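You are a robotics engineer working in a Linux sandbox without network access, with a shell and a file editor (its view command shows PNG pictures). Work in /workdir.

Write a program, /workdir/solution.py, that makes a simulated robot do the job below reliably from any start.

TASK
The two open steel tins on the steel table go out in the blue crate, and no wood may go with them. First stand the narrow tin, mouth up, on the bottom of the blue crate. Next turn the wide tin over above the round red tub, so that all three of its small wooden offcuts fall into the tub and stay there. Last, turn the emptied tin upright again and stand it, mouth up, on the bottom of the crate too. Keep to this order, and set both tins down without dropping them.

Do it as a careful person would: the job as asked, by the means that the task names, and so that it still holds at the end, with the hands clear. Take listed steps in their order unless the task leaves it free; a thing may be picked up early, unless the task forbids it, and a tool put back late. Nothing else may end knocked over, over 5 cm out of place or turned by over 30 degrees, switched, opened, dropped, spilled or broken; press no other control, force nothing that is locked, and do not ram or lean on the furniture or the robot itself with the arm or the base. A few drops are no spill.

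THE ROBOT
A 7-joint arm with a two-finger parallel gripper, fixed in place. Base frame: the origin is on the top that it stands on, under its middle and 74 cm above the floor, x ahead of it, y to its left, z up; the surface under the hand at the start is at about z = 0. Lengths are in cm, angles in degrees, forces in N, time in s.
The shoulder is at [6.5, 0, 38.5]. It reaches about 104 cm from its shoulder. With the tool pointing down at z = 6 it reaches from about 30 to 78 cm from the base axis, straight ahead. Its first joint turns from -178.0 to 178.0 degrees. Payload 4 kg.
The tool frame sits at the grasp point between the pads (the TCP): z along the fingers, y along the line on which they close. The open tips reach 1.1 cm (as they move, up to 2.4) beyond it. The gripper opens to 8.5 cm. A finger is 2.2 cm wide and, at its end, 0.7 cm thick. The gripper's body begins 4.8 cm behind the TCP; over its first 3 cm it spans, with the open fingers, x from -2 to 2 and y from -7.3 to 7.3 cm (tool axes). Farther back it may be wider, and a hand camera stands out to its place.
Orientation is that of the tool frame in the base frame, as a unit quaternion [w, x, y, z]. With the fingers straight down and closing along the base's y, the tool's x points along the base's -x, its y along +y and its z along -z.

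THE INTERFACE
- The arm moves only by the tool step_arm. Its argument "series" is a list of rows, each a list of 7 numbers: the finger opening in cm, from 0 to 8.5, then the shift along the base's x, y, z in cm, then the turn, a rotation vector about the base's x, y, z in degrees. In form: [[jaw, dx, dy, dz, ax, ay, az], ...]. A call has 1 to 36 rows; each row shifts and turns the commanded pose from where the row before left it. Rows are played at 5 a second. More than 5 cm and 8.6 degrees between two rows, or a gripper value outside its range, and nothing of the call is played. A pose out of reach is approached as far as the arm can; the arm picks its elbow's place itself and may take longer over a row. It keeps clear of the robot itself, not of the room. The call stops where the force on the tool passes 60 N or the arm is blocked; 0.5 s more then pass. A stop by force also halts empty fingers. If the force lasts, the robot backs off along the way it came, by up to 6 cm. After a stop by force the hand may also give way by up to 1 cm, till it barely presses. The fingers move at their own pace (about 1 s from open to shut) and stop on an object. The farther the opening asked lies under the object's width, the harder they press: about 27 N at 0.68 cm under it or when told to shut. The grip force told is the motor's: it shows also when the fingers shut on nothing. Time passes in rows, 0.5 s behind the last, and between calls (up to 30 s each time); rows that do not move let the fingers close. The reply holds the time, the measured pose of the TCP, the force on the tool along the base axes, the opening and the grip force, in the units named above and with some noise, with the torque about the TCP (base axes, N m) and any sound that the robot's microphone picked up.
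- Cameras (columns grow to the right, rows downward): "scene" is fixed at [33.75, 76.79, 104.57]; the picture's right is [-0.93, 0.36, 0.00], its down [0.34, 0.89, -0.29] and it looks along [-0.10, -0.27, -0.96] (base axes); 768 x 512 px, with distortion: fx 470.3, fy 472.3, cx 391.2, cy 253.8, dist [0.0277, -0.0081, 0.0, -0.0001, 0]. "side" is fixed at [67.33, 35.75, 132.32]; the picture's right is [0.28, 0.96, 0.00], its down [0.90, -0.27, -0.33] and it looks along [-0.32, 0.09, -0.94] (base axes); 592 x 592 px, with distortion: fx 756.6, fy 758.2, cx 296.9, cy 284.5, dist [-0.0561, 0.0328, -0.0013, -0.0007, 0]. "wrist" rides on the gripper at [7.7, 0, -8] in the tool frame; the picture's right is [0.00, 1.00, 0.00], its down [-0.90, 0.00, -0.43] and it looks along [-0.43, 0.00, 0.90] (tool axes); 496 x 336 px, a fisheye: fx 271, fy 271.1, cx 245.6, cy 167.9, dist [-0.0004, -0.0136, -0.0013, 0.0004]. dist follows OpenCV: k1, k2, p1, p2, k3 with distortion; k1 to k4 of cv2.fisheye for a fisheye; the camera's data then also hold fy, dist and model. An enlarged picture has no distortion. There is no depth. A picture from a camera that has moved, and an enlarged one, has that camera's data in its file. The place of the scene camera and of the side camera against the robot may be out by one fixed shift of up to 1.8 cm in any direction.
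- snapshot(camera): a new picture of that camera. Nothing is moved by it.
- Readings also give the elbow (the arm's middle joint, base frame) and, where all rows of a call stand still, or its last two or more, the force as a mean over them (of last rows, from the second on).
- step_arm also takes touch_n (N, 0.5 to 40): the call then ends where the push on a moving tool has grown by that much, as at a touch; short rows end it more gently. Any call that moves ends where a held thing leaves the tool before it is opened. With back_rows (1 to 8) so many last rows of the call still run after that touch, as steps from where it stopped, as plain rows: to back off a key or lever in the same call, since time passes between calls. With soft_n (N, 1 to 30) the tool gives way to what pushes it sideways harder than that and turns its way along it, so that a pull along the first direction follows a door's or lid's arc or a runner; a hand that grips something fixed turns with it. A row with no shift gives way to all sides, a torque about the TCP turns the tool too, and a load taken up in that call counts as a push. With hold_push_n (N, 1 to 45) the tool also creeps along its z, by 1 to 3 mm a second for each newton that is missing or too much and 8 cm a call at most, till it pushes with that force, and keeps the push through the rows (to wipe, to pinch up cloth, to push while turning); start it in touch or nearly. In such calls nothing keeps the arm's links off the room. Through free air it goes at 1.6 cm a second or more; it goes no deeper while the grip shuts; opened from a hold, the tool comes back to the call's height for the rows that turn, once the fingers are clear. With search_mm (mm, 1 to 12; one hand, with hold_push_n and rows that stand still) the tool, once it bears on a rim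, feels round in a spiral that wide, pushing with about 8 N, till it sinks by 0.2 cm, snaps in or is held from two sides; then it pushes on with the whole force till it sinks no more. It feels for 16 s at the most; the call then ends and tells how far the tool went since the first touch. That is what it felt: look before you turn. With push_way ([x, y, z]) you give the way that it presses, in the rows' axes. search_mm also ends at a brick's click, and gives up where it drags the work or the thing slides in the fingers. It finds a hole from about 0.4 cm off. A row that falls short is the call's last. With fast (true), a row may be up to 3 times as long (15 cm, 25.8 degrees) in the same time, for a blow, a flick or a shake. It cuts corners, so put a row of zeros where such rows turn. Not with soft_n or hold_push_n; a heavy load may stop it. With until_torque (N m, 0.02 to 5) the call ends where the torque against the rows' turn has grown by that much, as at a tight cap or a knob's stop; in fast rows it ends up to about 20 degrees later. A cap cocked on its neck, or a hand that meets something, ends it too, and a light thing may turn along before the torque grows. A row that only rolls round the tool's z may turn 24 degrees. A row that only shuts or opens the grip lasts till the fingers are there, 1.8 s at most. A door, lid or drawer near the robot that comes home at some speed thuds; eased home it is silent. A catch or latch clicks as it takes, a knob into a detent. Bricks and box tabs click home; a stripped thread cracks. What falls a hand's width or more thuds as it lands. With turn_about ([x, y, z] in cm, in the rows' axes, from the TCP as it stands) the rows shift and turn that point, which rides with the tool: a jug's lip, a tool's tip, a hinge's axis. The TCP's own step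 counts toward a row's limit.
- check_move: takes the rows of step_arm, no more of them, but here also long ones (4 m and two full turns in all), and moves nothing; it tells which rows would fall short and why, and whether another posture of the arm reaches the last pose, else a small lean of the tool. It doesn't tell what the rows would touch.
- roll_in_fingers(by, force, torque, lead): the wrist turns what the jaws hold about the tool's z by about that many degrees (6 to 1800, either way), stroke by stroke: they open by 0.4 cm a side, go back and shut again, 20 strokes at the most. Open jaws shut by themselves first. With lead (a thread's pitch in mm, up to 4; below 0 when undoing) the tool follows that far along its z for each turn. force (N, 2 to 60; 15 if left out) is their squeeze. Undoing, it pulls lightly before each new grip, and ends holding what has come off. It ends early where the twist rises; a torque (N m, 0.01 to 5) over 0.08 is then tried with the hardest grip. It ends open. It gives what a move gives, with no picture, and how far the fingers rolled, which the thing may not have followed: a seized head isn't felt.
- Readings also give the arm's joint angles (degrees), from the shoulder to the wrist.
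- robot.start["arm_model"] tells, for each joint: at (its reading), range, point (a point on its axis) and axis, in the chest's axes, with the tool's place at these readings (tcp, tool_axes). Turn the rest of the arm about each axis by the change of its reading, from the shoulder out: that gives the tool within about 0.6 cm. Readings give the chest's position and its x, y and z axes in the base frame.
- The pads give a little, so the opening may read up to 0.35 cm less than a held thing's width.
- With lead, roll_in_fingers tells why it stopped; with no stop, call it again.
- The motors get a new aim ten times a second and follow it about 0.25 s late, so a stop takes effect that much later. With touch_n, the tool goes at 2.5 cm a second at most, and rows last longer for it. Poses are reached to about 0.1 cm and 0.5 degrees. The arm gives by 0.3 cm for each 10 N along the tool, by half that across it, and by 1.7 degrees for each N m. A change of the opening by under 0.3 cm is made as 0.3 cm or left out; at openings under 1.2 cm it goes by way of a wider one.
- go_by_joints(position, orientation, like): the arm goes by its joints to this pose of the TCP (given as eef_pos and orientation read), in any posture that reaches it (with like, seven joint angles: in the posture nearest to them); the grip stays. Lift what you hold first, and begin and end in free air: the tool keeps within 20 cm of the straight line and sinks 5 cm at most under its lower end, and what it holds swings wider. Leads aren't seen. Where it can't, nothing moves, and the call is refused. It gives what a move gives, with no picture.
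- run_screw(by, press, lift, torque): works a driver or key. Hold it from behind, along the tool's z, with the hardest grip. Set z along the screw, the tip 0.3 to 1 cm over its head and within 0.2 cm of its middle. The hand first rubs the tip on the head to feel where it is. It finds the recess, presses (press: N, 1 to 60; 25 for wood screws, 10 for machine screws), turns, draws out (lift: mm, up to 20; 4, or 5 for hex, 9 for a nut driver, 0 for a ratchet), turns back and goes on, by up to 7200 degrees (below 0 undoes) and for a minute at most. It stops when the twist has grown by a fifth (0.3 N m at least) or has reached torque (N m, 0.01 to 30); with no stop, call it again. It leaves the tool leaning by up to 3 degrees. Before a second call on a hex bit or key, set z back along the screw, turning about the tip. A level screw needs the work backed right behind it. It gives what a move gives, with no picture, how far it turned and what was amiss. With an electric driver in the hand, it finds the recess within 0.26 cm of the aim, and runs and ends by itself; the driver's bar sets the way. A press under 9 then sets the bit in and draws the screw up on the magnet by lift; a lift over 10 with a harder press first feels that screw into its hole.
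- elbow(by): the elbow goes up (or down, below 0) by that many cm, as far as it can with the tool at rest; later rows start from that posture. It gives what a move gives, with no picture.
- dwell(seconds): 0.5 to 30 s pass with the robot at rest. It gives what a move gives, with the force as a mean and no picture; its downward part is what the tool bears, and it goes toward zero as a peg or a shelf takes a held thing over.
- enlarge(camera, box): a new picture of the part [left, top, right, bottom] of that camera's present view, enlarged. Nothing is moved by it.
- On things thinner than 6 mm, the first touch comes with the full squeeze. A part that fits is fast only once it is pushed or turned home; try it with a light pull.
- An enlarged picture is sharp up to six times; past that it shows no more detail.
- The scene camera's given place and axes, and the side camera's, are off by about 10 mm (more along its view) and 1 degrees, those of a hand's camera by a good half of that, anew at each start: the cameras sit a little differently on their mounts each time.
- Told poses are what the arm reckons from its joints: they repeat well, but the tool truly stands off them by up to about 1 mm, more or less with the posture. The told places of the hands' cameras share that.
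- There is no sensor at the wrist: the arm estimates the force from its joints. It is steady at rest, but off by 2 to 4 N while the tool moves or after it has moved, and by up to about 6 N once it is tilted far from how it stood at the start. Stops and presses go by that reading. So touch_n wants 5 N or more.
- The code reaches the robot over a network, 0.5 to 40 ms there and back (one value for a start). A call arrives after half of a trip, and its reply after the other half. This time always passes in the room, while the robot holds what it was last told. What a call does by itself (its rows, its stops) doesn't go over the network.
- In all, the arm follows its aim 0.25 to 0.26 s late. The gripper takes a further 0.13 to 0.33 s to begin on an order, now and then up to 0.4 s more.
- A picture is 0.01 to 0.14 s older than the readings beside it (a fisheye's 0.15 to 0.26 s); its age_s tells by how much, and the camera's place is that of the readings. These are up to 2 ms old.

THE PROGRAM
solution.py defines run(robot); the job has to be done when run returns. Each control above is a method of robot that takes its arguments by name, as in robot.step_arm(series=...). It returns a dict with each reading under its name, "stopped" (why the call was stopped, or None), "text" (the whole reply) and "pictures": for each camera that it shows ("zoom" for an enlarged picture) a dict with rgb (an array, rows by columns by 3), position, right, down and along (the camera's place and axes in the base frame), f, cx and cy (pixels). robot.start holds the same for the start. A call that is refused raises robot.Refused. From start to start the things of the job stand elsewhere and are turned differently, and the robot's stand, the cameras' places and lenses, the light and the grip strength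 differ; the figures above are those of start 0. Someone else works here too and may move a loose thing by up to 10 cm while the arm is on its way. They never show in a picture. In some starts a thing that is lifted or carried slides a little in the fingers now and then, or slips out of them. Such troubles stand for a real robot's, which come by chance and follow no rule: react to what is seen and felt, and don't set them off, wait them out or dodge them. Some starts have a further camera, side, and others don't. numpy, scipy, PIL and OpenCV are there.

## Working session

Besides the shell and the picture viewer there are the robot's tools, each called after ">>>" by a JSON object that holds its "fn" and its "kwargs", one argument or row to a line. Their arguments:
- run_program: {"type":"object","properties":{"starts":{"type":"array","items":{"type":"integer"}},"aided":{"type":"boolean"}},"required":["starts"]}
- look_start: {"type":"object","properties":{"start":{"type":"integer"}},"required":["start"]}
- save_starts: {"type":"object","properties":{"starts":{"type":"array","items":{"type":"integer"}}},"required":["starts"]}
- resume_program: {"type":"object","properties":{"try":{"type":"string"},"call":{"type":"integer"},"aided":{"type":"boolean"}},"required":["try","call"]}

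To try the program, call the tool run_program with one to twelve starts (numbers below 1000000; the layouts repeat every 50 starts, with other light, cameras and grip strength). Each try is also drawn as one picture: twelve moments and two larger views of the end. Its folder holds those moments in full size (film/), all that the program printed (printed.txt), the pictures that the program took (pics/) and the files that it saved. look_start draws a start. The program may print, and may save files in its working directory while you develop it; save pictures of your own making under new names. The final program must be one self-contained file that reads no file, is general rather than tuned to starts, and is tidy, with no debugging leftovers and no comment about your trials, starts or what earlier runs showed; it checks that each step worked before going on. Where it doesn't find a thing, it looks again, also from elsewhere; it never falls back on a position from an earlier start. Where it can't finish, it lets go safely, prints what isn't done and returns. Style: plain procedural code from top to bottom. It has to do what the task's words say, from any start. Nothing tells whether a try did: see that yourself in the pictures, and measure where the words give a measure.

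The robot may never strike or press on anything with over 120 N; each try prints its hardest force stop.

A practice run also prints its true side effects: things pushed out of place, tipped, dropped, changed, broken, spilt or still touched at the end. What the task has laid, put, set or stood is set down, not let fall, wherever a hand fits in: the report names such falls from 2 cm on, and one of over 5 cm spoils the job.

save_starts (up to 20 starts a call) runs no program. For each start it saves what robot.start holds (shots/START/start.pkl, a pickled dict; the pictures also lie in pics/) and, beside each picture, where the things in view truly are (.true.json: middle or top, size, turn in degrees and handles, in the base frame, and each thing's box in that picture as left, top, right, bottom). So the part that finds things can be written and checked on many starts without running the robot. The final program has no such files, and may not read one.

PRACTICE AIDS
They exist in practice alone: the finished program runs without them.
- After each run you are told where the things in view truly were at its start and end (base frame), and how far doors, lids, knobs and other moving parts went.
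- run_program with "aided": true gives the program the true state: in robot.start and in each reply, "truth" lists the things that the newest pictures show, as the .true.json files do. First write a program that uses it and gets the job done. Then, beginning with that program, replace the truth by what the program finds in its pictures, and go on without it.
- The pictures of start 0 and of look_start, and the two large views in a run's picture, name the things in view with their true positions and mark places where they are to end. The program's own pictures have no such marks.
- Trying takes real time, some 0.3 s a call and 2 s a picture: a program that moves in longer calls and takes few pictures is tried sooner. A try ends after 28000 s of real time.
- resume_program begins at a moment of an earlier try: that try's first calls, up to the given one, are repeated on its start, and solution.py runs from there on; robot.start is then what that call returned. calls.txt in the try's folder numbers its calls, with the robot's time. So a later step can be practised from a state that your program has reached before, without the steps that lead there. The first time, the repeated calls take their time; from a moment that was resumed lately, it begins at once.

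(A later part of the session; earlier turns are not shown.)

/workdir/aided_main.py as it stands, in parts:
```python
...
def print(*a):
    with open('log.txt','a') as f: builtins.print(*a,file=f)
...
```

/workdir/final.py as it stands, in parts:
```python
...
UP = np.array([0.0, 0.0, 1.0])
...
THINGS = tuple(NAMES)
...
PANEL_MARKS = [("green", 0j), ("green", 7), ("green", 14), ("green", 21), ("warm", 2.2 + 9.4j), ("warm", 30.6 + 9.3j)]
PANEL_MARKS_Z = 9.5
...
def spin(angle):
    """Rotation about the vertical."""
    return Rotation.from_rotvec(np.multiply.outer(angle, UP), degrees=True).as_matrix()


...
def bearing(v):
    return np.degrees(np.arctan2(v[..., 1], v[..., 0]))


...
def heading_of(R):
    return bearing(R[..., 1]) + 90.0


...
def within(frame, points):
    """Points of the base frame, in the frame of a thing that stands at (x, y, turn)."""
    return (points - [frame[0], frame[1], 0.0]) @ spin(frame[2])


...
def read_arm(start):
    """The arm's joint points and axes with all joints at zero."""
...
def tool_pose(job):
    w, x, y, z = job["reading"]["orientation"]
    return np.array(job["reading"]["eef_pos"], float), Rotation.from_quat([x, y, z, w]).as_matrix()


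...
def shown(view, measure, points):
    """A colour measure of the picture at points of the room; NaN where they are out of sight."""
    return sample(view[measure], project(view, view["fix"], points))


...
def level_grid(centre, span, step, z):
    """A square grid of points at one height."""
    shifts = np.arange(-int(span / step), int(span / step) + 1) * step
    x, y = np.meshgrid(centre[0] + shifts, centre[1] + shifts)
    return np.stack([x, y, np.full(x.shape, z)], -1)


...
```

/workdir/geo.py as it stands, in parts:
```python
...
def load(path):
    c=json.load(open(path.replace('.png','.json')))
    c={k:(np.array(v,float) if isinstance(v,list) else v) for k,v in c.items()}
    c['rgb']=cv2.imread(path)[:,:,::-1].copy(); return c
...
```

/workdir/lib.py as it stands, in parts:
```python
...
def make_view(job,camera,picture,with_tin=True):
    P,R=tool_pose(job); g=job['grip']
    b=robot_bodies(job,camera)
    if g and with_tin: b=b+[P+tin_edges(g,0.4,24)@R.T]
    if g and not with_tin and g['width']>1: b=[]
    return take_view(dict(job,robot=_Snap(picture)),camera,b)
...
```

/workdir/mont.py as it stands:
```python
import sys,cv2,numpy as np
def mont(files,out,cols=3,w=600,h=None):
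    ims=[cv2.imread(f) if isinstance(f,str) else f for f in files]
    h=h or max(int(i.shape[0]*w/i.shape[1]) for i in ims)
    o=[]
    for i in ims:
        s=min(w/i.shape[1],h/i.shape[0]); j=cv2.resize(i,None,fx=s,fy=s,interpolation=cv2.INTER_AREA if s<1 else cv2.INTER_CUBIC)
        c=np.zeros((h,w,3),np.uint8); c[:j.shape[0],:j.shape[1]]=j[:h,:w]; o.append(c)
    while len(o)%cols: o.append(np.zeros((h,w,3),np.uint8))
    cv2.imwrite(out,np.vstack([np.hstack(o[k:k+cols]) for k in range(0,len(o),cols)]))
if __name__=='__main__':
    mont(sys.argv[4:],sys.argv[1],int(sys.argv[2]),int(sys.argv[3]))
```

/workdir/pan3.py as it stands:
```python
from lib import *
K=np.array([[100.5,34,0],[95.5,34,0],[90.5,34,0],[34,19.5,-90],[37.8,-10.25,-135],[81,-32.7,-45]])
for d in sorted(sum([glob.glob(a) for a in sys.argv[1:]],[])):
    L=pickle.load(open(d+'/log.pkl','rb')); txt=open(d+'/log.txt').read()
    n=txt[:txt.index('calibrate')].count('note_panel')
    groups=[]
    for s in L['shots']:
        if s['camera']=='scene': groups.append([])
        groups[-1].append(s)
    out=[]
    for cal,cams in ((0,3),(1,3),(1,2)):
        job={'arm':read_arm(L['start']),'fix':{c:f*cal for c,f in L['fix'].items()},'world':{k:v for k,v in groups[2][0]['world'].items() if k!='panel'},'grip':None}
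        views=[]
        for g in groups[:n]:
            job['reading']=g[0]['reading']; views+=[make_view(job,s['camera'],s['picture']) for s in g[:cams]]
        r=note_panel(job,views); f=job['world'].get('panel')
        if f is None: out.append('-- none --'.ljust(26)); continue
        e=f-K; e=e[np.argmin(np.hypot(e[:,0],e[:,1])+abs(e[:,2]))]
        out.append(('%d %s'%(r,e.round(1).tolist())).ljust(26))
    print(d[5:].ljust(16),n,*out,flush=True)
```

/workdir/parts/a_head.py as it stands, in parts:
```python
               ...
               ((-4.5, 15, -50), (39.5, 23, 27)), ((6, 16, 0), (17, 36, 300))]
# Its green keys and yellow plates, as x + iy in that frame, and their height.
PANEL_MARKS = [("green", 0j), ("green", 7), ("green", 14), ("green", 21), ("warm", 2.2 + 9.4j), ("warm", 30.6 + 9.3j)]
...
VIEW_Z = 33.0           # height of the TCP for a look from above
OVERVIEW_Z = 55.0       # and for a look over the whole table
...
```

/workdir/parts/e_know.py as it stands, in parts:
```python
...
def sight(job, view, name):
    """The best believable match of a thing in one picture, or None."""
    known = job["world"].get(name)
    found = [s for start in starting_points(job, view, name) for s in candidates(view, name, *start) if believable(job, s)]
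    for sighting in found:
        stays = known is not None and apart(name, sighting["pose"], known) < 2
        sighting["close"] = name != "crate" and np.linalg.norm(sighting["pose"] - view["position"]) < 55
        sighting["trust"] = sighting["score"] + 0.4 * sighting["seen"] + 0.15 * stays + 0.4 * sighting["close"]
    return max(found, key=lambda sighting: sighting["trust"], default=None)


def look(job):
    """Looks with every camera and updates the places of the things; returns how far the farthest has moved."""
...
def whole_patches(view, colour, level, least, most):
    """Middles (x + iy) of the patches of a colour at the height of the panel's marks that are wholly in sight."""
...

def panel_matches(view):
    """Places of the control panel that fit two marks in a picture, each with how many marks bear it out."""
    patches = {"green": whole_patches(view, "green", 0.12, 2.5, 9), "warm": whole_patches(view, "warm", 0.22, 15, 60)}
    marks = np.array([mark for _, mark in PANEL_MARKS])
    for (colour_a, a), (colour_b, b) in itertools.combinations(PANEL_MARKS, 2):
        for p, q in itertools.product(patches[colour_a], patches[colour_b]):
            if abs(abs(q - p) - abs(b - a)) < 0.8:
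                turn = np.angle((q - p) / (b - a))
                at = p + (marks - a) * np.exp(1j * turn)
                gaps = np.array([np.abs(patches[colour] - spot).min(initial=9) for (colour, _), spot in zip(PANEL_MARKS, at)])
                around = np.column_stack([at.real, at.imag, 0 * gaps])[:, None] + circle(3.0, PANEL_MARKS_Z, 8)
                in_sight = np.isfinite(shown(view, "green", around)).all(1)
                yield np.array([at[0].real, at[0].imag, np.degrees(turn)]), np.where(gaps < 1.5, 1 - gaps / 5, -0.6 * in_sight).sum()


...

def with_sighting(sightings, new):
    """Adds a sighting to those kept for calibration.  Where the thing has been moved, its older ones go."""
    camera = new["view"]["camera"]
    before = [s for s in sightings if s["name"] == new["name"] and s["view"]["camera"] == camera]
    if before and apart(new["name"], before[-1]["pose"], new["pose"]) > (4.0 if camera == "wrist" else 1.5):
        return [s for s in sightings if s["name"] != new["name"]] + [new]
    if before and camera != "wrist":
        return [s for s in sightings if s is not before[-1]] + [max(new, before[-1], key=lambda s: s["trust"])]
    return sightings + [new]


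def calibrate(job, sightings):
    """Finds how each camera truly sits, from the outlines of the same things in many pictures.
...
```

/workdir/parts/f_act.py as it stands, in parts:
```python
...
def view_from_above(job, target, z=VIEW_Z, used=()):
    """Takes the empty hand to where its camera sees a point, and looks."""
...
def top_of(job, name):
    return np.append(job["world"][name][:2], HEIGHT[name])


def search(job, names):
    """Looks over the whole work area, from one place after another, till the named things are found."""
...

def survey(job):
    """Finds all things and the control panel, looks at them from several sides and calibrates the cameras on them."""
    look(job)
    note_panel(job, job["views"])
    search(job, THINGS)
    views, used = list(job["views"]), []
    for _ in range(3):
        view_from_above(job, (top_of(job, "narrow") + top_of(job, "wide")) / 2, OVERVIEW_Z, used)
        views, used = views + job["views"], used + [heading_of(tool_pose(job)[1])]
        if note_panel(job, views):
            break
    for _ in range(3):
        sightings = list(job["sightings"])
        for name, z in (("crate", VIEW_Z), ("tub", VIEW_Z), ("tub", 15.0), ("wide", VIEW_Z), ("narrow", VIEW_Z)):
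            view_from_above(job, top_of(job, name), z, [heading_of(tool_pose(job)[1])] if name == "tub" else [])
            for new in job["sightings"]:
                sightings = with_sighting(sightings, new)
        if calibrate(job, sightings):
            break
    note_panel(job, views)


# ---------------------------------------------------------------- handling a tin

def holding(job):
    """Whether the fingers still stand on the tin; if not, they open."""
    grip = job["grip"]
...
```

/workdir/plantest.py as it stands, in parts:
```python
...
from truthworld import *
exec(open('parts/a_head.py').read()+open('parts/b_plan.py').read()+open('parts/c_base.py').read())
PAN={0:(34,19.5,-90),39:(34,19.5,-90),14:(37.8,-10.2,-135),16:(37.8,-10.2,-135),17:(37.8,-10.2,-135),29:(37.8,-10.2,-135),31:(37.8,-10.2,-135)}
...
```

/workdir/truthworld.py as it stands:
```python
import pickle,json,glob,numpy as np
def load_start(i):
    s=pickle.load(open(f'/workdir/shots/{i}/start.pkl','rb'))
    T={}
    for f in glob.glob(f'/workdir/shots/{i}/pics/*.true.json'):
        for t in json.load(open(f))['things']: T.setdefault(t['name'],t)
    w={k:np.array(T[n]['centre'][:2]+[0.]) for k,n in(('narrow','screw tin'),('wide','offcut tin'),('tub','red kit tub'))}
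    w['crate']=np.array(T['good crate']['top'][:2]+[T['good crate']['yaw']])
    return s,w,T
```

```bash
cd /workdir && python3 - <<'EOF'
p='parts/e_know.py'; s=open(p).read()
a=s.index('def panel_matches(view):'); b=s.index('def with_sighting')
new='''def panel_matches(views):
    """Places of the control panel that fit two of the patches in some pictures, each with how many marks bear it out."""
    patches = {colour: np.concatenate([whole_patches(view, colour, *limits) for view in views])
               for colour, limits in (("green", (0.12, 2.5, 9)), ("warm", (0.22, 15, 60)))}
    marks = np.array([mark for _, mark in PANEL_MARKS])
    for (colour_a, a), (colour_b, b) in itertools.combinations(PANEL_MARKS, 2):
        for p, q in itertools.product(patches[colour_a], patches[colour_b]):
            if abs(abs(q - p) - abs(b - a)) < 0.8:
                turn = np.angle((q - p) / (b - a))
                at = p + (marks - a) * np.exp(1j * turn)
                gaps = np.array([np.abs(patches[colour] - spot).min(initial=9) for (colour, _), spot in zip(PANEL_MARKS, at)])
                yield np.array([at[0].real, at[0].imag, np.degrees(turn)]), np.sum((gaps < 1.5) * (1 - gaps / 5)) + 0.2 * (gaps[0] < 1.5)


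def note_panel(job, views):
    """Notes the control panel's place from some pictures; tells whether that place is sure.

    The work area lies off the end where the row of keys begins, which settles the row's direction.
    """
    middle = np.mean([pose * [1, 1, 0] for name, pose in job["world"].items() if name in THINGS] or [0 * UP], 0)
    matches = [(frame, support) for frame, support in panel_matches(views) if within(frame, middle)[0] < -5]
    frame, support = max(matches, key=lambda match: match[1], default=(None, 0))
    if support > 2.5:
        job["world"]["panel"] = frame
    return support > 3.5


'''
open(p,'w').write(s[:a]+new+s[b:])
p='pan3.py'; s=open(p).read()
s=s.replace("for cal,cams in ((0,3),(1,3),(1,2)):","ns=txt[:txt.index('calibrate')].count(' look '); t=0\n    for cal,cams,n in ((0,3,1),(0,3,n),(0,2,n),(1,3,ns),(1,2,ns)):").replace("r=note_panel(job,views);","t0=time.time(); r=note_panel(job,views); t=max(t,time.time()-t0);").replace("ljust(26)","ljust(23)").replace("n,*out","'%.1f'%t,*out")
open(p,'w').write(s)
EOF
export OMP_NUM_THREADS=1 OPENBLAS_NUM_THREADS=1; python3 pan3.py 'runs/01[7-9]_*' > /tmp/a.txt & python3 pan3.py 'runs/01[4-6]_*' > /tmp/b.txt; wait; cat /tmp/a.txt /tmp/b.txt
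```

```text
017_start100     1.1 1 [-2.2, -0.1, 5.0]     1 [0.6, 1.1, -0.2]      1 [0.6, 1.1, -0.2]      1 [-0.1, 0.1, -0.2]     1 [-0.1, 0.1, -0.2]    
017_start1031    1.0 1 [4.1, 1.5, 2.8]       1 [0.2, 0.2, 0.1]       1 [0.2, 0.2, 0.1]       1 [0.1, -0.1, 0.0]      1 [0.1, -0.1, 0.0]     
017_start151     1.0 0 [-2.0, -1.5, 8.0]     1 [-2.1, -0.5, 2.9]     1 [-2.1, -0.2, 0.5]     1 [-0.2, -0.3, 1.1]     1 [-0.2, -0.3, 1.1]    
017_start222     1.1 1 [-1.3, -2.0, -0.6]    1 [-1.3, -2.0, -0.6]    1 [2.4, -3.0, -0.4]     1 [-0.5, 0.3, 0.2]      1 [-0.5, -0.1, 0.8]    
017_start238     1.2 1 [-1.8, 0.9, 0.6]      1 [-1.7, 1.0, -0.3]     1 [-1.7, 1.0, -0.3]     1 [0.0, -0.0, 0.1]      1 [0.0, -0.0, 0.1]     
017_start252     1.1 1 [-0.3, -1.6, -0.9]    1 [-0.3, -1.7, -0.9]    1 [-0.3, -1.7, -0.9]    1 [0.2, -0.0, 0.0]      1 [0.2, -0.0, 0.0]     
017_start339     1.0 1 [-2.2, 3.3, -0.1]     1 [0.2, 0.1, -0.2]      1 [0.2, 0.1, -0.2]      1 [0.2, 0.1, 0.1]       1 [0.0, 0.1, 0.5]      
017_start353     1.3 -- none --              1 [0.1, 0.6, -0.4]      1 [0.1, 0.6, -0.4]      1 [-0.0, 0.0, -0.1]     1 [-0.0, 0.0, -0.1]    
017_start454     0.9 0 [-0.4, -1.7, 3.5]     1 [1.1, 1.2, 0.7]       1 [1.1, 1.2, 0.7]       1 [0.1, -0.2, 0.0]      1 [0.1, -0.2, 0.0]     
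017_start555     1.2 1 [-0.3, 0.3, 1.4]      1 [-1.0, -0.2, -0.0]    1 [-1.0, -0.2, -0.0]    1 [0.1, -0.3, -0.4]     1 [0.1, -0.3, -0.4]    
017_start656     1.3 -- none --              0 [-1.7, -1.8, 4.2]     0 [-1.7, -1.8, 4.2]     0 [-0.1, -0.5, 3.4]     0 [-0.1, -0.5, 3.4]    
017_start757     1.0 1 [0.1, -1.8, 0.3]      1 [0.1, -1.8, 0.3]      1 [0.1, -1.8, 0.3]      1 [-0.2, 0.0, 0.3]      1 [-0.2, 0.0, 0.3]     
018_start108     1.2 0 [-1.4, 0.5, -2.7]     1 [0.6, 0.5, 0.6]       1 [0.6, 0.5, 0.6]       1 [0.2, -0.0, 0.7]      1 [-0.1, 0.1, 0.3]     
019_start109     1.2 -- none --              -- none --              -- none --              1 [0.0, -1.4, 10.8]     1 [0.0, -1.4, 10.8]    
019_start110     0.9 0 [0.8, -2.0, 2.9]      1 [-0.3, 0.2, 0.8]      1 [-0.3, 0.2, 0.8]      1 [-0.9, 0.1, -0.1]     1 [-0.9, 0.1, -0.1]    
019_start111     0.9 1 [0.8, -1.4, 0.8]      1 [0.8, -1.5, 1.0]      0 [-0.7, -0.8, 2.9]     1 [-0.2, -0.3, 0.1]     0 [-0.1, -0.6, 3.6]    
019_start112     0.6 1 [-0.3, 0.2, 0.7]      1 [-0.3, 0.2, 0.7]      1 [-0.3, 0.2, 0.7]      1 [-0.0, 0.1, -0.2]     1 [-0.0, 0.1, -0.2]    
019_start113     1.0 -- none --              -- none --              -- none --              1 [-0.2, 0.1, -1.0]     0 [-0.1, -0.0, -0.7]   
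019_start114     1.3 1 [0.6, 2.3, 0.2]       1 [1.4, -0.0, -0.1]     1 [1.4, -0.0, -0.1]     1 [-0.1, -0.0, 0.1]     1 [-0.1, -0.0, 0.1]    
019_start115     1.2 1 [-1.4, 0.2, -0.5]     1 [-1.4, 0.2, -0.5]     1 [-1.4, 0.2, -0.5]     1 [-0.3, 0.2, 0.2]      1 [-0.3, 0.2, 0.2]     
019_start116     0.7 1 [0.7, 0.4, 0.4]       1 [0.7, 0.6, 1.1]       1 [0.7, 0.6, 1.1]       1 [-0.0, 0.1, 0.0]      1 [-0.0, 0.1, 0.0]     
014_start10      0.8 -- none --              -- none --              -- none --              1 [-0.6, 0.0, 0.0]      1 [-0.6, 0.0, 0.0]     
014_start67      0.9 1 [0.6, 1.7, 0.7]       1 [0.6, 1.7, 0.7]       1 [0.6, 1.7, 0.7]       1 [0.0, -0.0, 0.3]      1 [0.2, 0.3, 0.5]      
014_start68      0.8 0 [-2.4, 1.6, 1.0]      0 [-2.4, 1.6, 1.0]      0 [-2.4, 1.6, 1.0]      0 [-0.3, -1.0, 3.5]     0 [-0.3, -1.0, 3.5]    
014_start69      0.8 -- none --              -- none --              -- none --              -- none --              -- none --             
014_start70      0.7 0 [-1.5, -0.6, 0.1]     0 [-1.5, -0.6, 0.1]     -- none --              0 [-0.0, 0.2, -0.3]     0 [-0.0, 0.2, -0.3]    
014_start71      0.8 0 [-0.6, -0.7, 4.5]     0 [-0.6, -0.7, 4.5]     -- none --              1 [0.3, -0.2, 1.1]      1 [0.3, -0.2, 1.8]     
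015_start117     0.9 1 [-1.1, -0.5, -0.5]    1 [-1.1, -0.5, -0.5]    -- none --              1 [0.0, 0.0, 0.6]       1 [0.0, 0.0, 0.6]      
015_start1218    0.8 1 [1.1, 1.4, -0.1]      1 [1.1, 1.4, -0.1]      1 [1.1, 1.4, -0.1]      1 [-0.3, -0.2, -0.2]    1 [-0.3, -0.2, -0.2]   
015_start128     1.0 1 [-8.8, -2.2, -0.1]    1 [-8.8, -2.2, -0.1]    1 [-12.7, -2.4, 0.5]    1 [-10.1, 0.0, 0.6]     1 [-10.1, 0.0, -0.1]   
015_start20319   0.8 -- none --              -- none --              -- none --              -- none --              -- none --             
015_start322     0.8 0 [0.7, -1.1, 0.6]      0 [0.7, -1.1, 0.6]      0 [1.6, 0.5, -0.1]      1 [-0.2, 0.1, -0.1]     1 [-0.2, -0.1, 0.4]    
015_start45623   1.0 0 [-0.0, 2.7, 0.6]      0 [-0.0, 2.7, 0.6]      0 [-0.0, 2.7, 0.6]      1 [0.0, 0.0, 0.4]       1 [0.0, 0.0, 0.4]      
015_start5029    1.1 1 [-2.4, 1.9, -0.6]     1 [-2.4, 1.9, -0.6]     1 [-2.4, 1.9, -0.6]     1 [-0.1, -0.2, 0.1]     1 [-0.1, -0.2, 0.1]    
015_start524     1.2 1 [-19.6, 2.7, -0.2]    1 [-19.6, 2.7, -0.2]    1 [-19.6, 2.7, -0.2]    1 [-20.0, 0.1, -0.2]    1 [-20.1, -0.2, 0.1]   
015_start725     1.0 -- none --              -- none --              -- none --              -- none --              -- none --             
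015_start730     0.9 1 [2.6, -0.1, -0.5]     1 [2.6, -0.1, -0.5]     -- none --              1 [0.0, -0.3, 1.2]      -- none --             
015_start827     0.9 1 [2.2, 0.2, 0.7]       1 [2.2, 0.2, 0.7]       1 [2.2, 0.2, 0.7]       1 [0.2, 0.1, 0.3]       1 [0.2, 0.1, 0.3]      
015_start99926   0.8 -- none --              -- none --              -- none --              -- none --              -- none --             
016_start1037    0.5 -- none --              -- none --              -- none --              0 [-0.2, 0.0, 0.2]      0 [-0.2, 0.0, 0.2]     
016_start1138    0.6 1 [-3.1, 0.6, -0.4]     1 [-3.1, 0.6, -0.4]     1 [-3.1, 0.6, -0.4]     1 [-0.0, -0.3, -0.1]    1 [-0.0, -0.3, -0.1]   
016_start220     0.5 -- none --              -- none --              -- none --              0 [0.1, 0.1, 0.3]       0 [0.1, 0.1, 0.3]      
016_start239     0.5 1 [2.2, 0.1, 1.7]       1 [2.2, 0.1, 1.7]       1 [2.2, 0.1, 1.7]       1 [0.1, 0.1, 0.6]       1 [0.1, 0.1, 0.6]      
016_start321     0.5 -- none --              -- none --              -- none --              1 [-0.6, -0.1, 0.3]     1 [-0.6, -0.1, 0.3]    
016_start331     0.5 -- none --              -- none --              -- none --              -- none --              -- none --             
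016_start350     0.5 1 [-0.7, 0.3, 0.1]      1 [-0.7, 0.3, 0.1]      1 [-0.7, 0.3, 0.1]      1 [0.1, 0.3, 0.4]       1 [0.1, 0.3, 0.4]      
016_start432     0.5 0 [0.2, 1.6, 1.9]       0 [0.2, 1.6, 1.9]       0 [0.2, 1.6, 1.9]       1 [-0.0, 0.0, 0.4]      1 [-0.0, 0.0, 0.4]     
016_start634     0.5 -- none --              -- none --              -- none --              1 [-0.4, 0.2, -0.0]     1 [-0.4, 0.2, -0.0]    
016_start7533    0.6 1 [0.3, 0.1, -0.3]      1 [0.3, 0.1, -0.3]      1 [0.3, 0.1, -0.3]      1 [0.1, -0.0, 0.3]      1 [0.1, -0.0, 0.3]     
016_start81235   0.5 -- none --              -- none --              -- none --              -- none --              -- none --             
016_start936     0.6 1 [0.5, -1.7, 0.5]      1 [0.5, -1.7, 0.5]      1 [0.5, -1.7, 0.5]      1 [0.4, -0.3, 1.6]      1 [0.4, -0.3, 1.6]     
```

```bash
cd /workdir && cat > pan2.py <<'EOF'
import pickle,sys,numpy as np,cv2
d=pickle.load(open(sys.argv[1]+'/log.pkl','rb'))
S=d['shots']
ims=[s['picture']['rgb'] for s in S[:3] if s['camera']!='wrist']+[s['picture']['rgb'] for s in S if s['camera']=='wrist'][:10]
ims=[cv2.resize(im,(496,336)) for im in ims]
cv2.imwrite('/tmp/p.png',np.vstack([np.hstack(ims[i:i+3]) for i in range(0,12,3)])[...,::-1])
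EOF
python3 pan2.py runs/019_start109; head -22 runs/019_start109/log.txt | cut -c1-120
```

```text
 survey
  look 7.0s moved inf | cr sc 1.00/1.0 [46.3, 41.2, -0.3] | tu wr 0.79/1.0 [51.9, 0.3, 0.0] | na si 0.84/1.0 [84.2, 38.1
  note_panel 0.1s (np.False_, array([100.4 ,  32.18,  11.38]))
  search
  >5 step_ t12 n18 [49.6 22.5 55. ] [ 14  27 -21  46   4 106  73] F [ 0 -2  0] o 8.52  
  >6 step_ t16 n18 [59.7 28.5 55.1] [ 33  37   2  30   6 101 -29] F [ 1 -2  0] o 8.52  
  look 0.7s moved 1.3 | cr sc 1.00/1.0 [46.3, 41.2, -0.3] | tu si 0.85/1.0 [52.8, -0.0, 0.0] | na si 0.86/1.0 [84.2, 38.
  note_panel 0.2s (np.False_, array([100.4 ,  32.18,  11.38]))
  >11 step_ t21 n9 [62.1 24.1 55. ] [ 17  37 -10  29   0 101  24] F [ 0 -2  0] o 8.52  
  look 0.8s moved 0.0 | cr sc 1.00/1.0 [46.3, 41.2, -0.3] | tu si 0.86/1.0 [52.8, -0.0, 0.0] | na si 0.86/1.0 [84.2, 38.
  note_panel 0.3s (np.False_, array([100.4 ,  32.18,  11.38]))
  >16 step_ t24 n5 [60.7 25.8 55.1] [24 33 -4 36  3 96 -2] F [1 0 0] o 8.52  
  look 0.8s moved 0.0 | cr sc 1.00/1.0 [46.3, 41.2, -0.3] | tu si 0.86/1.0 [52.8, -0.0, 0.0] | na si 0.86/1.0 [84.2, 38.
  note_panel 0.4s (np.False_, array([100.4 ,  32.18,  11.38]))
  >21 step_ t29 n12 [42.7 37.2 33. ] [ 36  23 -12  94   6  48  -3] F [ 0 -1  0] o 8.52  
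  look 0.8s moved 0.0 | cr sc 1.00/0.8 [46.3, 41.2, -0.3] | tu si 0.86/1.0 [52.8, -0.0, 0.0] | na si 0.86/1.0 [84.2, 38.
  >26 step_ t36 n22 [51.1  5.1 33. ] [ 34  24  26  95   5  62 -85] F [1 1 2] o 8.52  
  look 0.8s moved 0.7 | cr sc 1.00/1.0 [46.3, 41.2, -0.3] | tu wr 0.75/1.0 [52.6, -0.1, 0.0] | na si 0.86/1.0 [84.2, 38.
  >31 step_ t43 n22 [49.  -4.1 15. ] [-36  40 -30 116  16  21  47] F [ 2 -1  2] o 8.52  
  look 0.8s moved 1.7 | cr sc 1.00/1.0 [46.3, 41.2, -0.3] | tu wr 0.42/1.0 [52.7, 1.3, 0.0] | na si 0.87/1.0 [84.2, 38.1
  >36 step_ t48 n14 [44.8 15.3 32.9] [-26  21 -50 106   6  50  47] F [ 1 -2  0] o 8.52  
  look 0.7s moved 1.3 | cr sc 1.00/1.0 [46.3, 41.2, -0.3] | tu wr 0.69/0.7 [53.2, 0.4, 0.0] | na si 0.86/1.0 [84.2, 38.1
```

View /tmp/p.png

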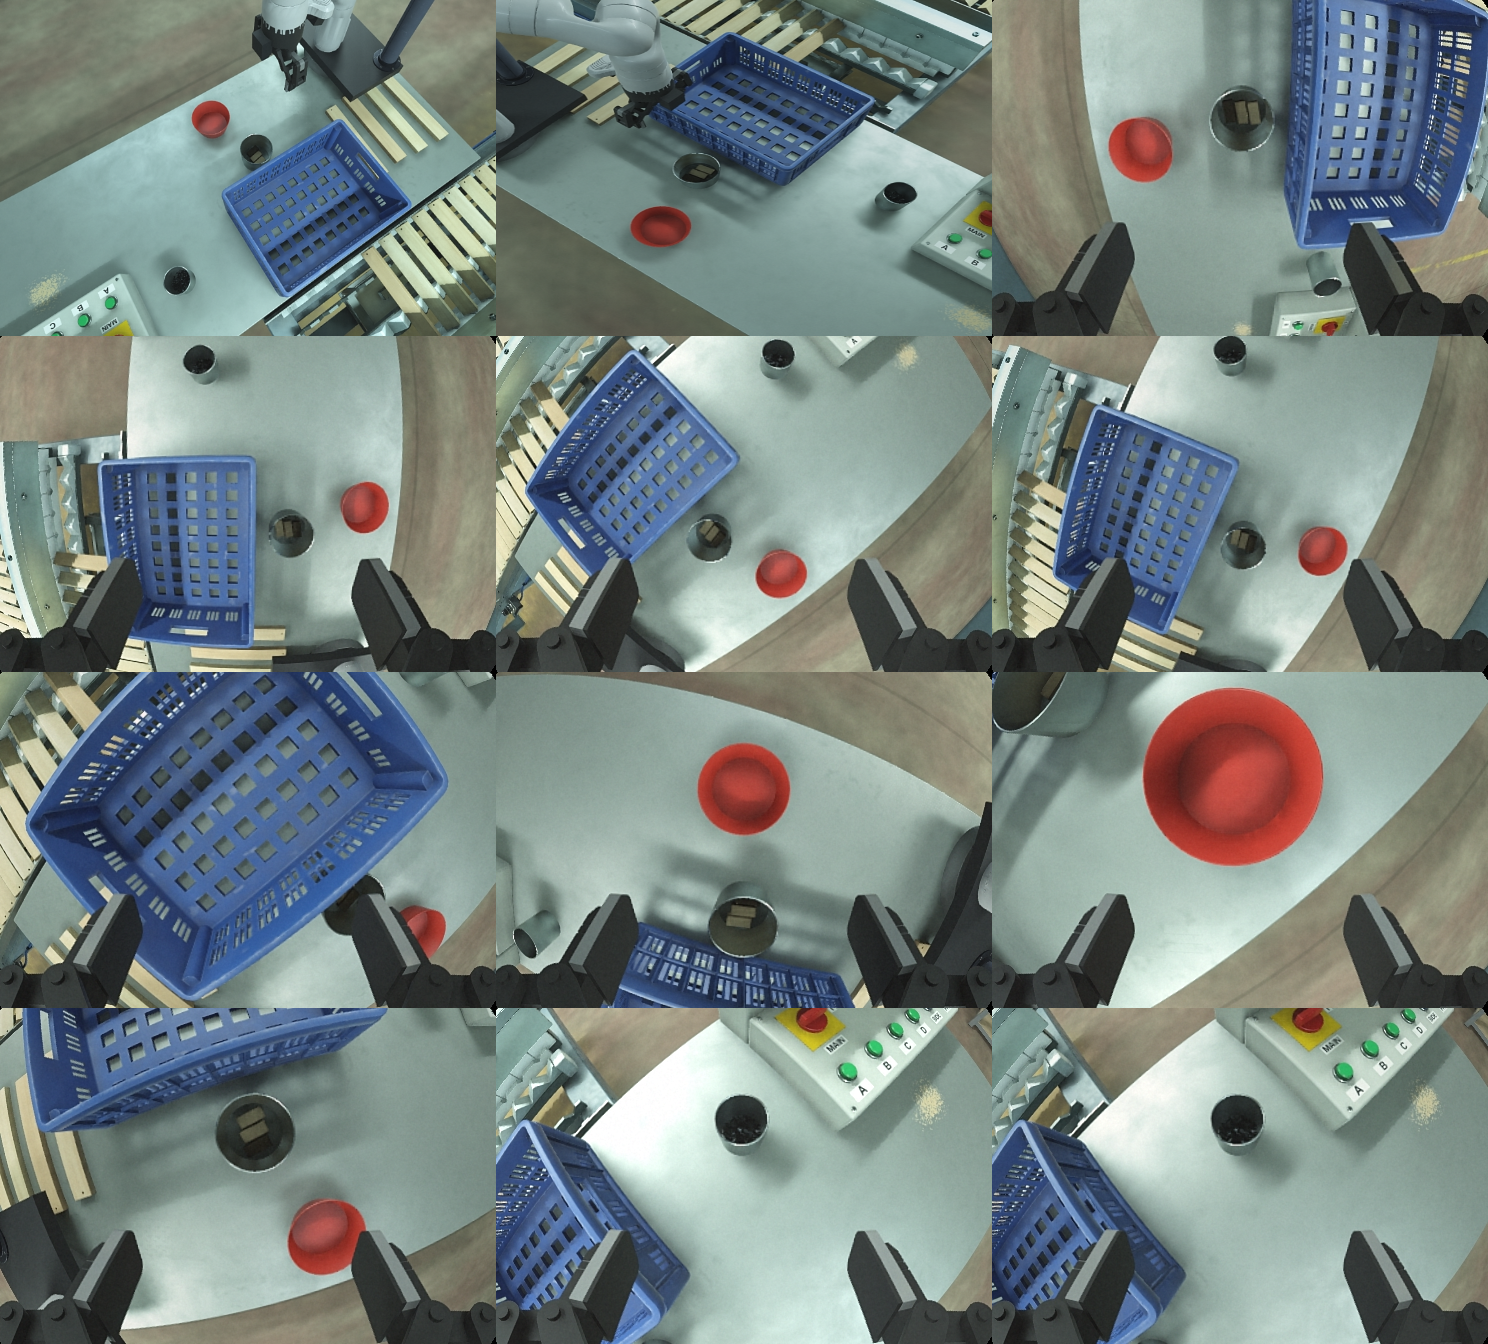

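```bash
cd /workdir && cat > pan4.py <<'EOF'
from lib import *
d=sys.argv[1]
L=pickle.load(open(d+'/log.pkl','rb')); txt=open(d+'/log.txt').read(); ns=txt[:txt.index('calibrate')].count(' look ')
groups=[]
for s in L['shots']:
    if s['camera']=='scene': groups.append([])
    groups[-1].append(s)
job={'arm':read_arm(L['start']),'fix':L['fix'],'grip':None}
for k,g in enumerate(groups[:ns]):
    job['reading']=g[0]['reading']
    for s in g:
        if k and s['camera']!='wrist': continue
        view=make_view(job,s['camera'],s['picture'])
        for colour,level in (('green',0.12),('warm',0.22)):
            grid = level_grid(view["position"], 90.0, 0.3, PANEL_MARKS_Z)
            _, _, st, mi = cv2.connectedComponentsWithStats(np.uint8(~(shown(view, colour, grid) <= level)))
            a=st[:,4]*.09; m=mi*.3+grid[0,0,:2]
            o=[(*m[i].round(1).tolist(),round(float(a[i]),1)) for i in range(len(a)) if 1<a[i]<100 and m[i,0]>85 and 25<m[i,1]<55]
            if o: print(k,s['camera'],colour,o)
EOF
python3 pan4.py runs/019_start109;echo; python3 pan4.py runs/017_start656; echo; python3 pan4.py runs/019_start113
```

```text
0 scene green [(100.5, 33.9, 5.0), (107.5, 33.9, 5.1)]
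0 wrist green [(100.6, 33.8, 4.7)]
0 wrist warm [(100.8, 42.3, 30.1)]
0 side green [(100.4, 33.8, 4.1)]
8 wrist green [(100.5, 33.9, 5.2), (107.4, 33.9, 5.4), (114.4, 33.9, 5.8)]

0 wrist green [(100.6, 33.8, 3.1)]
1 wrist green [(100.5, 33.9, 3.5)]
2 wrist green [(100.4, 33.9, 3.8), (107.4, 33.9, 3.7)]
2 wrist warm [(102.0, 43.0, 33.3)]

0 wrist green [(100.1, 33.9, 3.6)]
0 side green [(100.4, 34.1, 5.8), (107.3, 34.1, 5.9)]
1 wrist green [(100.4, 34.0, 4.0)]
3 wrist green [(114.2, 33.6, 2.9), (121.3, 33.7, 4.0)]
6 wrist green [(100.4, 34.0, 4.5)]
```

```bash
cd /workdir && python3 - <<'EOF'
p='parts/e_know.py'; s=open(p).read()
old=s[s.index('def panel_matches(views):'):s.index('def note_panel')]
new='''def panel_matches(views):
    """Places of the control panel that fit two of the patches in some pictures, each with how well all marks bear it out."""
    patches = {"green": np.concatenate([whole_patches(view, "green", 0.12, 2.5, 9) for view in views]),
               "warm": np.concatenate([whole_patches(view, "warm", 0.22, 15, 60) for view in views])}
    for (colour_a, a, _), (colour_b, b, _) in itertools.combinations(PANEL_MARKS, 2):
        for p, q in itertools.product(patches[colour_a], patches[colour_b]):
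            if abs(abs(q - p) - abs(b - a)) < 0.8:
                turn = np.exp(1j * np.angle((q - p) / (b - a)))
                origin = p - a * turn
                gaps = [np.abs(patches[colour] - origin - mark * turn).min(initial=leeway) / leeway
                        for colour, mark, leeway in PANEL_MARKS]
                yield np.array([origin.real, origin.imag, np.angle(turn, deg=True)]), (1 - np.square(gaps)) @ PANEL_WEIGHTS


'''
s=s.replace(old,new)
open(p,'w').write(s)
p='parts/a_head.py'; s=open(p).read()
old=s[s.index('# Its green keys'):s.index('PANEL_MARKS_Z')]
new='''# Its green keys and yellow plates: colour, place in that frame as x + iy, and how far off they may seem.
PANEL_MARKS = [("green", 0, 1.5), ("green", 7, 1.5), ("green", 14, 1.5), ("green", 21, 1.5),
               ("warm", 2.2 + 9.4j, 4.0), ("warm", 30.6 + 9.3j, 4.0)]
PANEL_WEIGHTS = [1.2, 1.0, 1.0, 1.0, 1.0, 0.8]      # the marks nearest to the work area are the likeliest to show
'''
open(p,'w').write(s.replace(old,new))
p='parts/f_act.py'; s=open(p).read()
old=s[s.index('def survey(job):'):s.index('# ---------------------------------------------------------------- handling')]
new='''def survey(job):
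    """Finds all things and the control panel, looks at them from several sides and calibrates the cameras on them."""
    look(job)
    views = list(job["views"])
    note_panel(job, views)
    search(job, THINGS)
    middle, used = (top_of(job, "narrow") + top_of(job, "wide")) / 2, []
    for outward in (20, 0, 35):
        if note_panel(job, views):
            break
        view_from_above(job, middle + spin(bearing(middle)) @ [outward, 0, 0], OVERVIEW_Z, used)
        views += job["views"]
        used.append(heading_of(tool_pose(job)[1]))
    for _ in range(3):
        sightings = list(job["sightings"])
        for name, z in (("crate", VIEW_Z), ("tub", VIEW_Z), ("tub", 15.0), ("wide", VIEW_Z), ("narrow", VIEW_Z)):
            view_from_above(job, top_of(job, name), z, [heading_of(tool_pose(job)[1])] if name == "tub" else [])
            views += [view for view in job["views"] if view["camera"] == "wrist"]
            for new in job["sightings"]:
                sightings = with_sighting(sightings, new)
        if calibrate(job, sightings):
            break
    note_panel(job, views)


'''
open(p,'w').write(s.replace(old,new))
EOF
export OMP_NUM_THREADS=1 OPENBLAS_NUM_THREADS=1; python3 pan3.py 'runs/01[7-9]_*' > /tmp/a.txt & python3 pan3.py 'runs/01[4-6]_*' > /tmp/b.txt; wait; cat /tmp/a.txt /tmp/b.txt | cut -c1-16,21-44,69-
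```

```text
017_start100     1 [-2.4, -0.2, 2.0]     1 [-2.5, -0.2, 1.9]     1 [0.1, 0.2, -0.6]      1 [-0.1, 0.2, -0.2]    
017_start1031    1 [4.1, 1.5, 2.8]       1 [0.2, 0.2, 0.1]       1 [0.1, -0.1, 0.0]      1 [0.1, -0.1, 0.0]     
017_start151     0 [-1.9, -0.5, 0.3]     1 [-2.1, -0.2, 0.5]     1 [-0.2, -0.3, 0.8]     1 [-0.2, -0.3, 0.8]    
017_start222     1 [-1.3, -2.0, -0.3]    1 [2.4, -3.0, -0.4]     1 [-0.5, 0.1, 0.1]      1 [-0.5, 0.1, 0.1]     
017_start238     1 [-0.4, 0.0, -0.2]     1 [-1.8, 0.9, 0.4]      1 [-0.0, -0.0, 0.1]     1 [-0.0, -0.0, 0.1]    
017_start252     1 [-0.3, -1.6, -0.9]    1 [-0.3, -1.7, -0.9]    1 [0.2, 0.0, 0.4]       1 [0.2, 0.0, 0.4]      
017_start339     1 [-1.8, -0.2, 0.7]     1 [0.2, 0.1, -0.2]      1 [0.0, 0.1, 0.8]       1 [0.0, 0.1, 0.5]      
017_start353     -- none --              1 [0.1, 0.6, -0.3]      1 [-0.0, -0.0, 0.0]     1 [-0.0, -0.0, 0.0]    
017_start454     0 [-0.3, -1.4, 1.0]     1 [1.1, 1.2, 0.7]       1 [0.2, -0.1, 0.9]      1 [0.2, -0.1, 0.9]     
017_start555     1 [-0.2, 0.5, 0.8]      1 [-1.0, -0.2, -0.0]    1 [0.1, -0.3, -0.4]     1 [0.1, -0.3, -0.2]    
017_start656     -- none --              0 [-1.5, -1.2, -0.1]    0 [-0.1, -0.1, -0.4]    0 [-0.1, -0.1, -0.4]   
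017_start757     1 [0.1, -1.8, 0.3]      1 [0.1, -1.8, 0.3]      1 [-0.2, 0.0, 0.4]      1 [-0.2, 0.0, 0.4]     
018_start108     0 [-1.3, 0.0, 1.5]      1 [0.7, 0.5, 0.7]       1 [0.0, 0.1, 0.3]       1 [-0.0, 0.1, 0.3]     
019_start109     -- none --              -- none --              1 [-0.1, -0.2, 0.9]     1 [-0.0, -0.1, 0.5]    
019_start110     0 [0.8, -2.0, 0.0]      1 [-0.3, 0.2, 0.8]      1 [-0.9, 0.1, -0.1]     1 [-0.9, -0.0, 0.2]    
019_start111     1 [0.8, -1.4, 0.8]      0 [-0.6, -0.3, -0.8]    1 [-0.2, -0.3, 0.1]     0 [-0.1, -0.3, 0.5]    
019_start112     1 [-0.3, 0.2, 0.7]      1 [-0.3, 0.2, 0.7]      1 [0.0, 0.1, -0.3]      1 [0.0, 0.1, -0.3]     
019_start113     -- none --              -- none --              1 [-0.2, 0.1, -1.0]     0 [-0.1, -0.0, -0.7]   
019_start114     1 [0.7, 2.3, -0.2]      1 [1.4, -0.0, -0.1]     1 [-0.0, 0.0, 0.1]      1 [-0.0, 0.0, 0.1]     
019_start115     1 [-1.4, 0.1, -0.3]     1 [-1.4, 0.1, -0.3]     1 [-0.3, 0.2, 0.2]      1 [-0.3, 0.2, 0.2]     
019_start116     1 [0.7, 0.4, 0.4]       1 [0.7, 0.4, 0.4]       1 [-0.0, 0.1, -0.0]     1 [-0.0, 0.1, -0.0]    
014_start10      -- none --              -- none --              1 [-0.5, -0.0, 0.2]     1 [-0.5, -0.0, 0.2]    
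014_start67      1 [0.6, 1.7, 0.7]       1 [0.6, 1.7, 0.7]       1 [0.0, -0.0, 0.3]      1 [0.2, 0.1, 0.1]      
014_start68      0 [-2.4, 1.6, 1.0]      0 [-2.4, 1.6, 1.0]      0 [-0.1, -0.4, -1.1]    0 [-0.1, -0.4, -1.1]   
014_start69      -- none --              -- none --              -- none --              -- none --             
014_start70      -- none --              -- none --              0 [-0.0, 0.2, -0.3]     0 [-0.0, 0.2, -0.3]    
014_start71      0 [-0.6, -0.2, 0.4]     -- none --              1 [0.3, -0.2, 1.1]      1 [0.3, -0.2, 0.9]     
015_start117     1 [-1.1, -0.5, -0.4]    -- none --              1 [0.0, 0.0, 0.5]       1 [0.0, 0.0, 0.5]      
015_start1218    1 [1.1, 1.4, -0.1]      1 [1.1, 1.4, -0.1]      1 [-0.3, -0.2, -0.4]    1 [-0.3, -0.2, -0.4]   
015_start128     1 [-8.8, -2.2, -0.1]    1 [-12.7, -2.4, 0.5]    1 [-10.1, -0.0, 0.7]    1 [-10.1, 0.0, -0.1]   
015_start20319   -- none --              -- none --              -- none --              -- none --             
015_start322     0 [0.7, -1.1, 0.6]      0 [1.6, 0.5, -0.1]      1 [-0.2, 0.1, -0.2]     1 [-0.2, -0.1, 0.4]    
015_start45623   0 [0.1, 2.8, 0.2]       0 [0.1, 2.8, 0.2]       1 [0.0, 0.0, 0.3]       1 [0.0, 0.0, 0.3]      
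015_start5029    1 [-2.4, 1.9, -0.6]     1 [-2.4, 1.9, -0.6]     1 [-0.1, -0.2, 0.1]     1 [-0.1, -0.2, 0.1]    
015_start524     1 [-19.6, 2.7, -0.2]    1 [-19.6, 2.7, -0.2]    1 [-20.0, 0.1, -0.2]    1 [-20.1, -0.1, -0.3]  
015_start725     -- none --              -- none --              -- none --              -- none --             
015_start730     1 [2.6, -0.1, -0.5]     -- none --              1 [-0.0, -0.1, 0.6]     -- none --             
015_start827     1 [2.1, 0.2, 0.7]       1 [2.1, 0.2, 0.7]       1 [0.3, 0.1, 0.3]       1 [0.3, 0.1, 0.3]      
015_start99926   -- none --              -- none --              -- none --              -- none --             
016_start1037    -- none --              -- none --              0 [-0.2, 0.0, 0.2]      0 [-0.2, 0.0, 0.2]     
016_start1138    1 [-2.9, 0.5, -0.6]     1 [-2.9, 0.5, -0.6]     1 [-0.0, -0.3, -0.1]    1 [-0.0, -0.3, -0.1]   
016_start220     -- none --              -- none --              0 [0.0, 0.1, 0.1]       0 [0.0, 0.1, 0.1]      
016_start239     1 [2.2, 0.0, 1.4]       1 [2.2, 0.0, 1.4]       1 [0.1, 0.1, 0.6]       1 [0.1, 0.1, 0.6]      
016_start321     -- none --              -- none --              1 [-0.5, 0.1, -0.2]     1 [-0.5, 0.1, -0.2]    
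016_start331     -- none --              -- none --              -- none --              -- none --             
016_start350     1 [-0.7, 0.3, 0.1]      1 [-0.7, 0.3, 0.1]      1 [0.1, 0.2, 0.4]       1 [0.1, 0.2, 0.4]      
016_start432     0 [0.2, 1.6, -0.3]      0 [0.2, 1.6, -0.3]      1 [-0.0, 0.0, 0.3]      1 [-0.0, 0.0, 0.3]     
016_start634     -- none --              -- none --              1 [-0.5, 0.2, -0.1]     1 [-0.5, 0.2, -0.1]    
016_start7533    1 [0.3, 0.1, -0.3]      1 [0.3, 0.1, -0.3]      1 [0.1, -0.0, 0.3]      1 [0.1, -0.0, 0.3]     
016_start81235   -- none --              -- none --              -- none --              -- none --             
016_start936     1 [0.5, -1.7, 0.5]      1 [0.5, -1.7, 0.5]      1 [0.4, 0.1, 0.3]       1 [0.4, 0.1, 0.3]      
```

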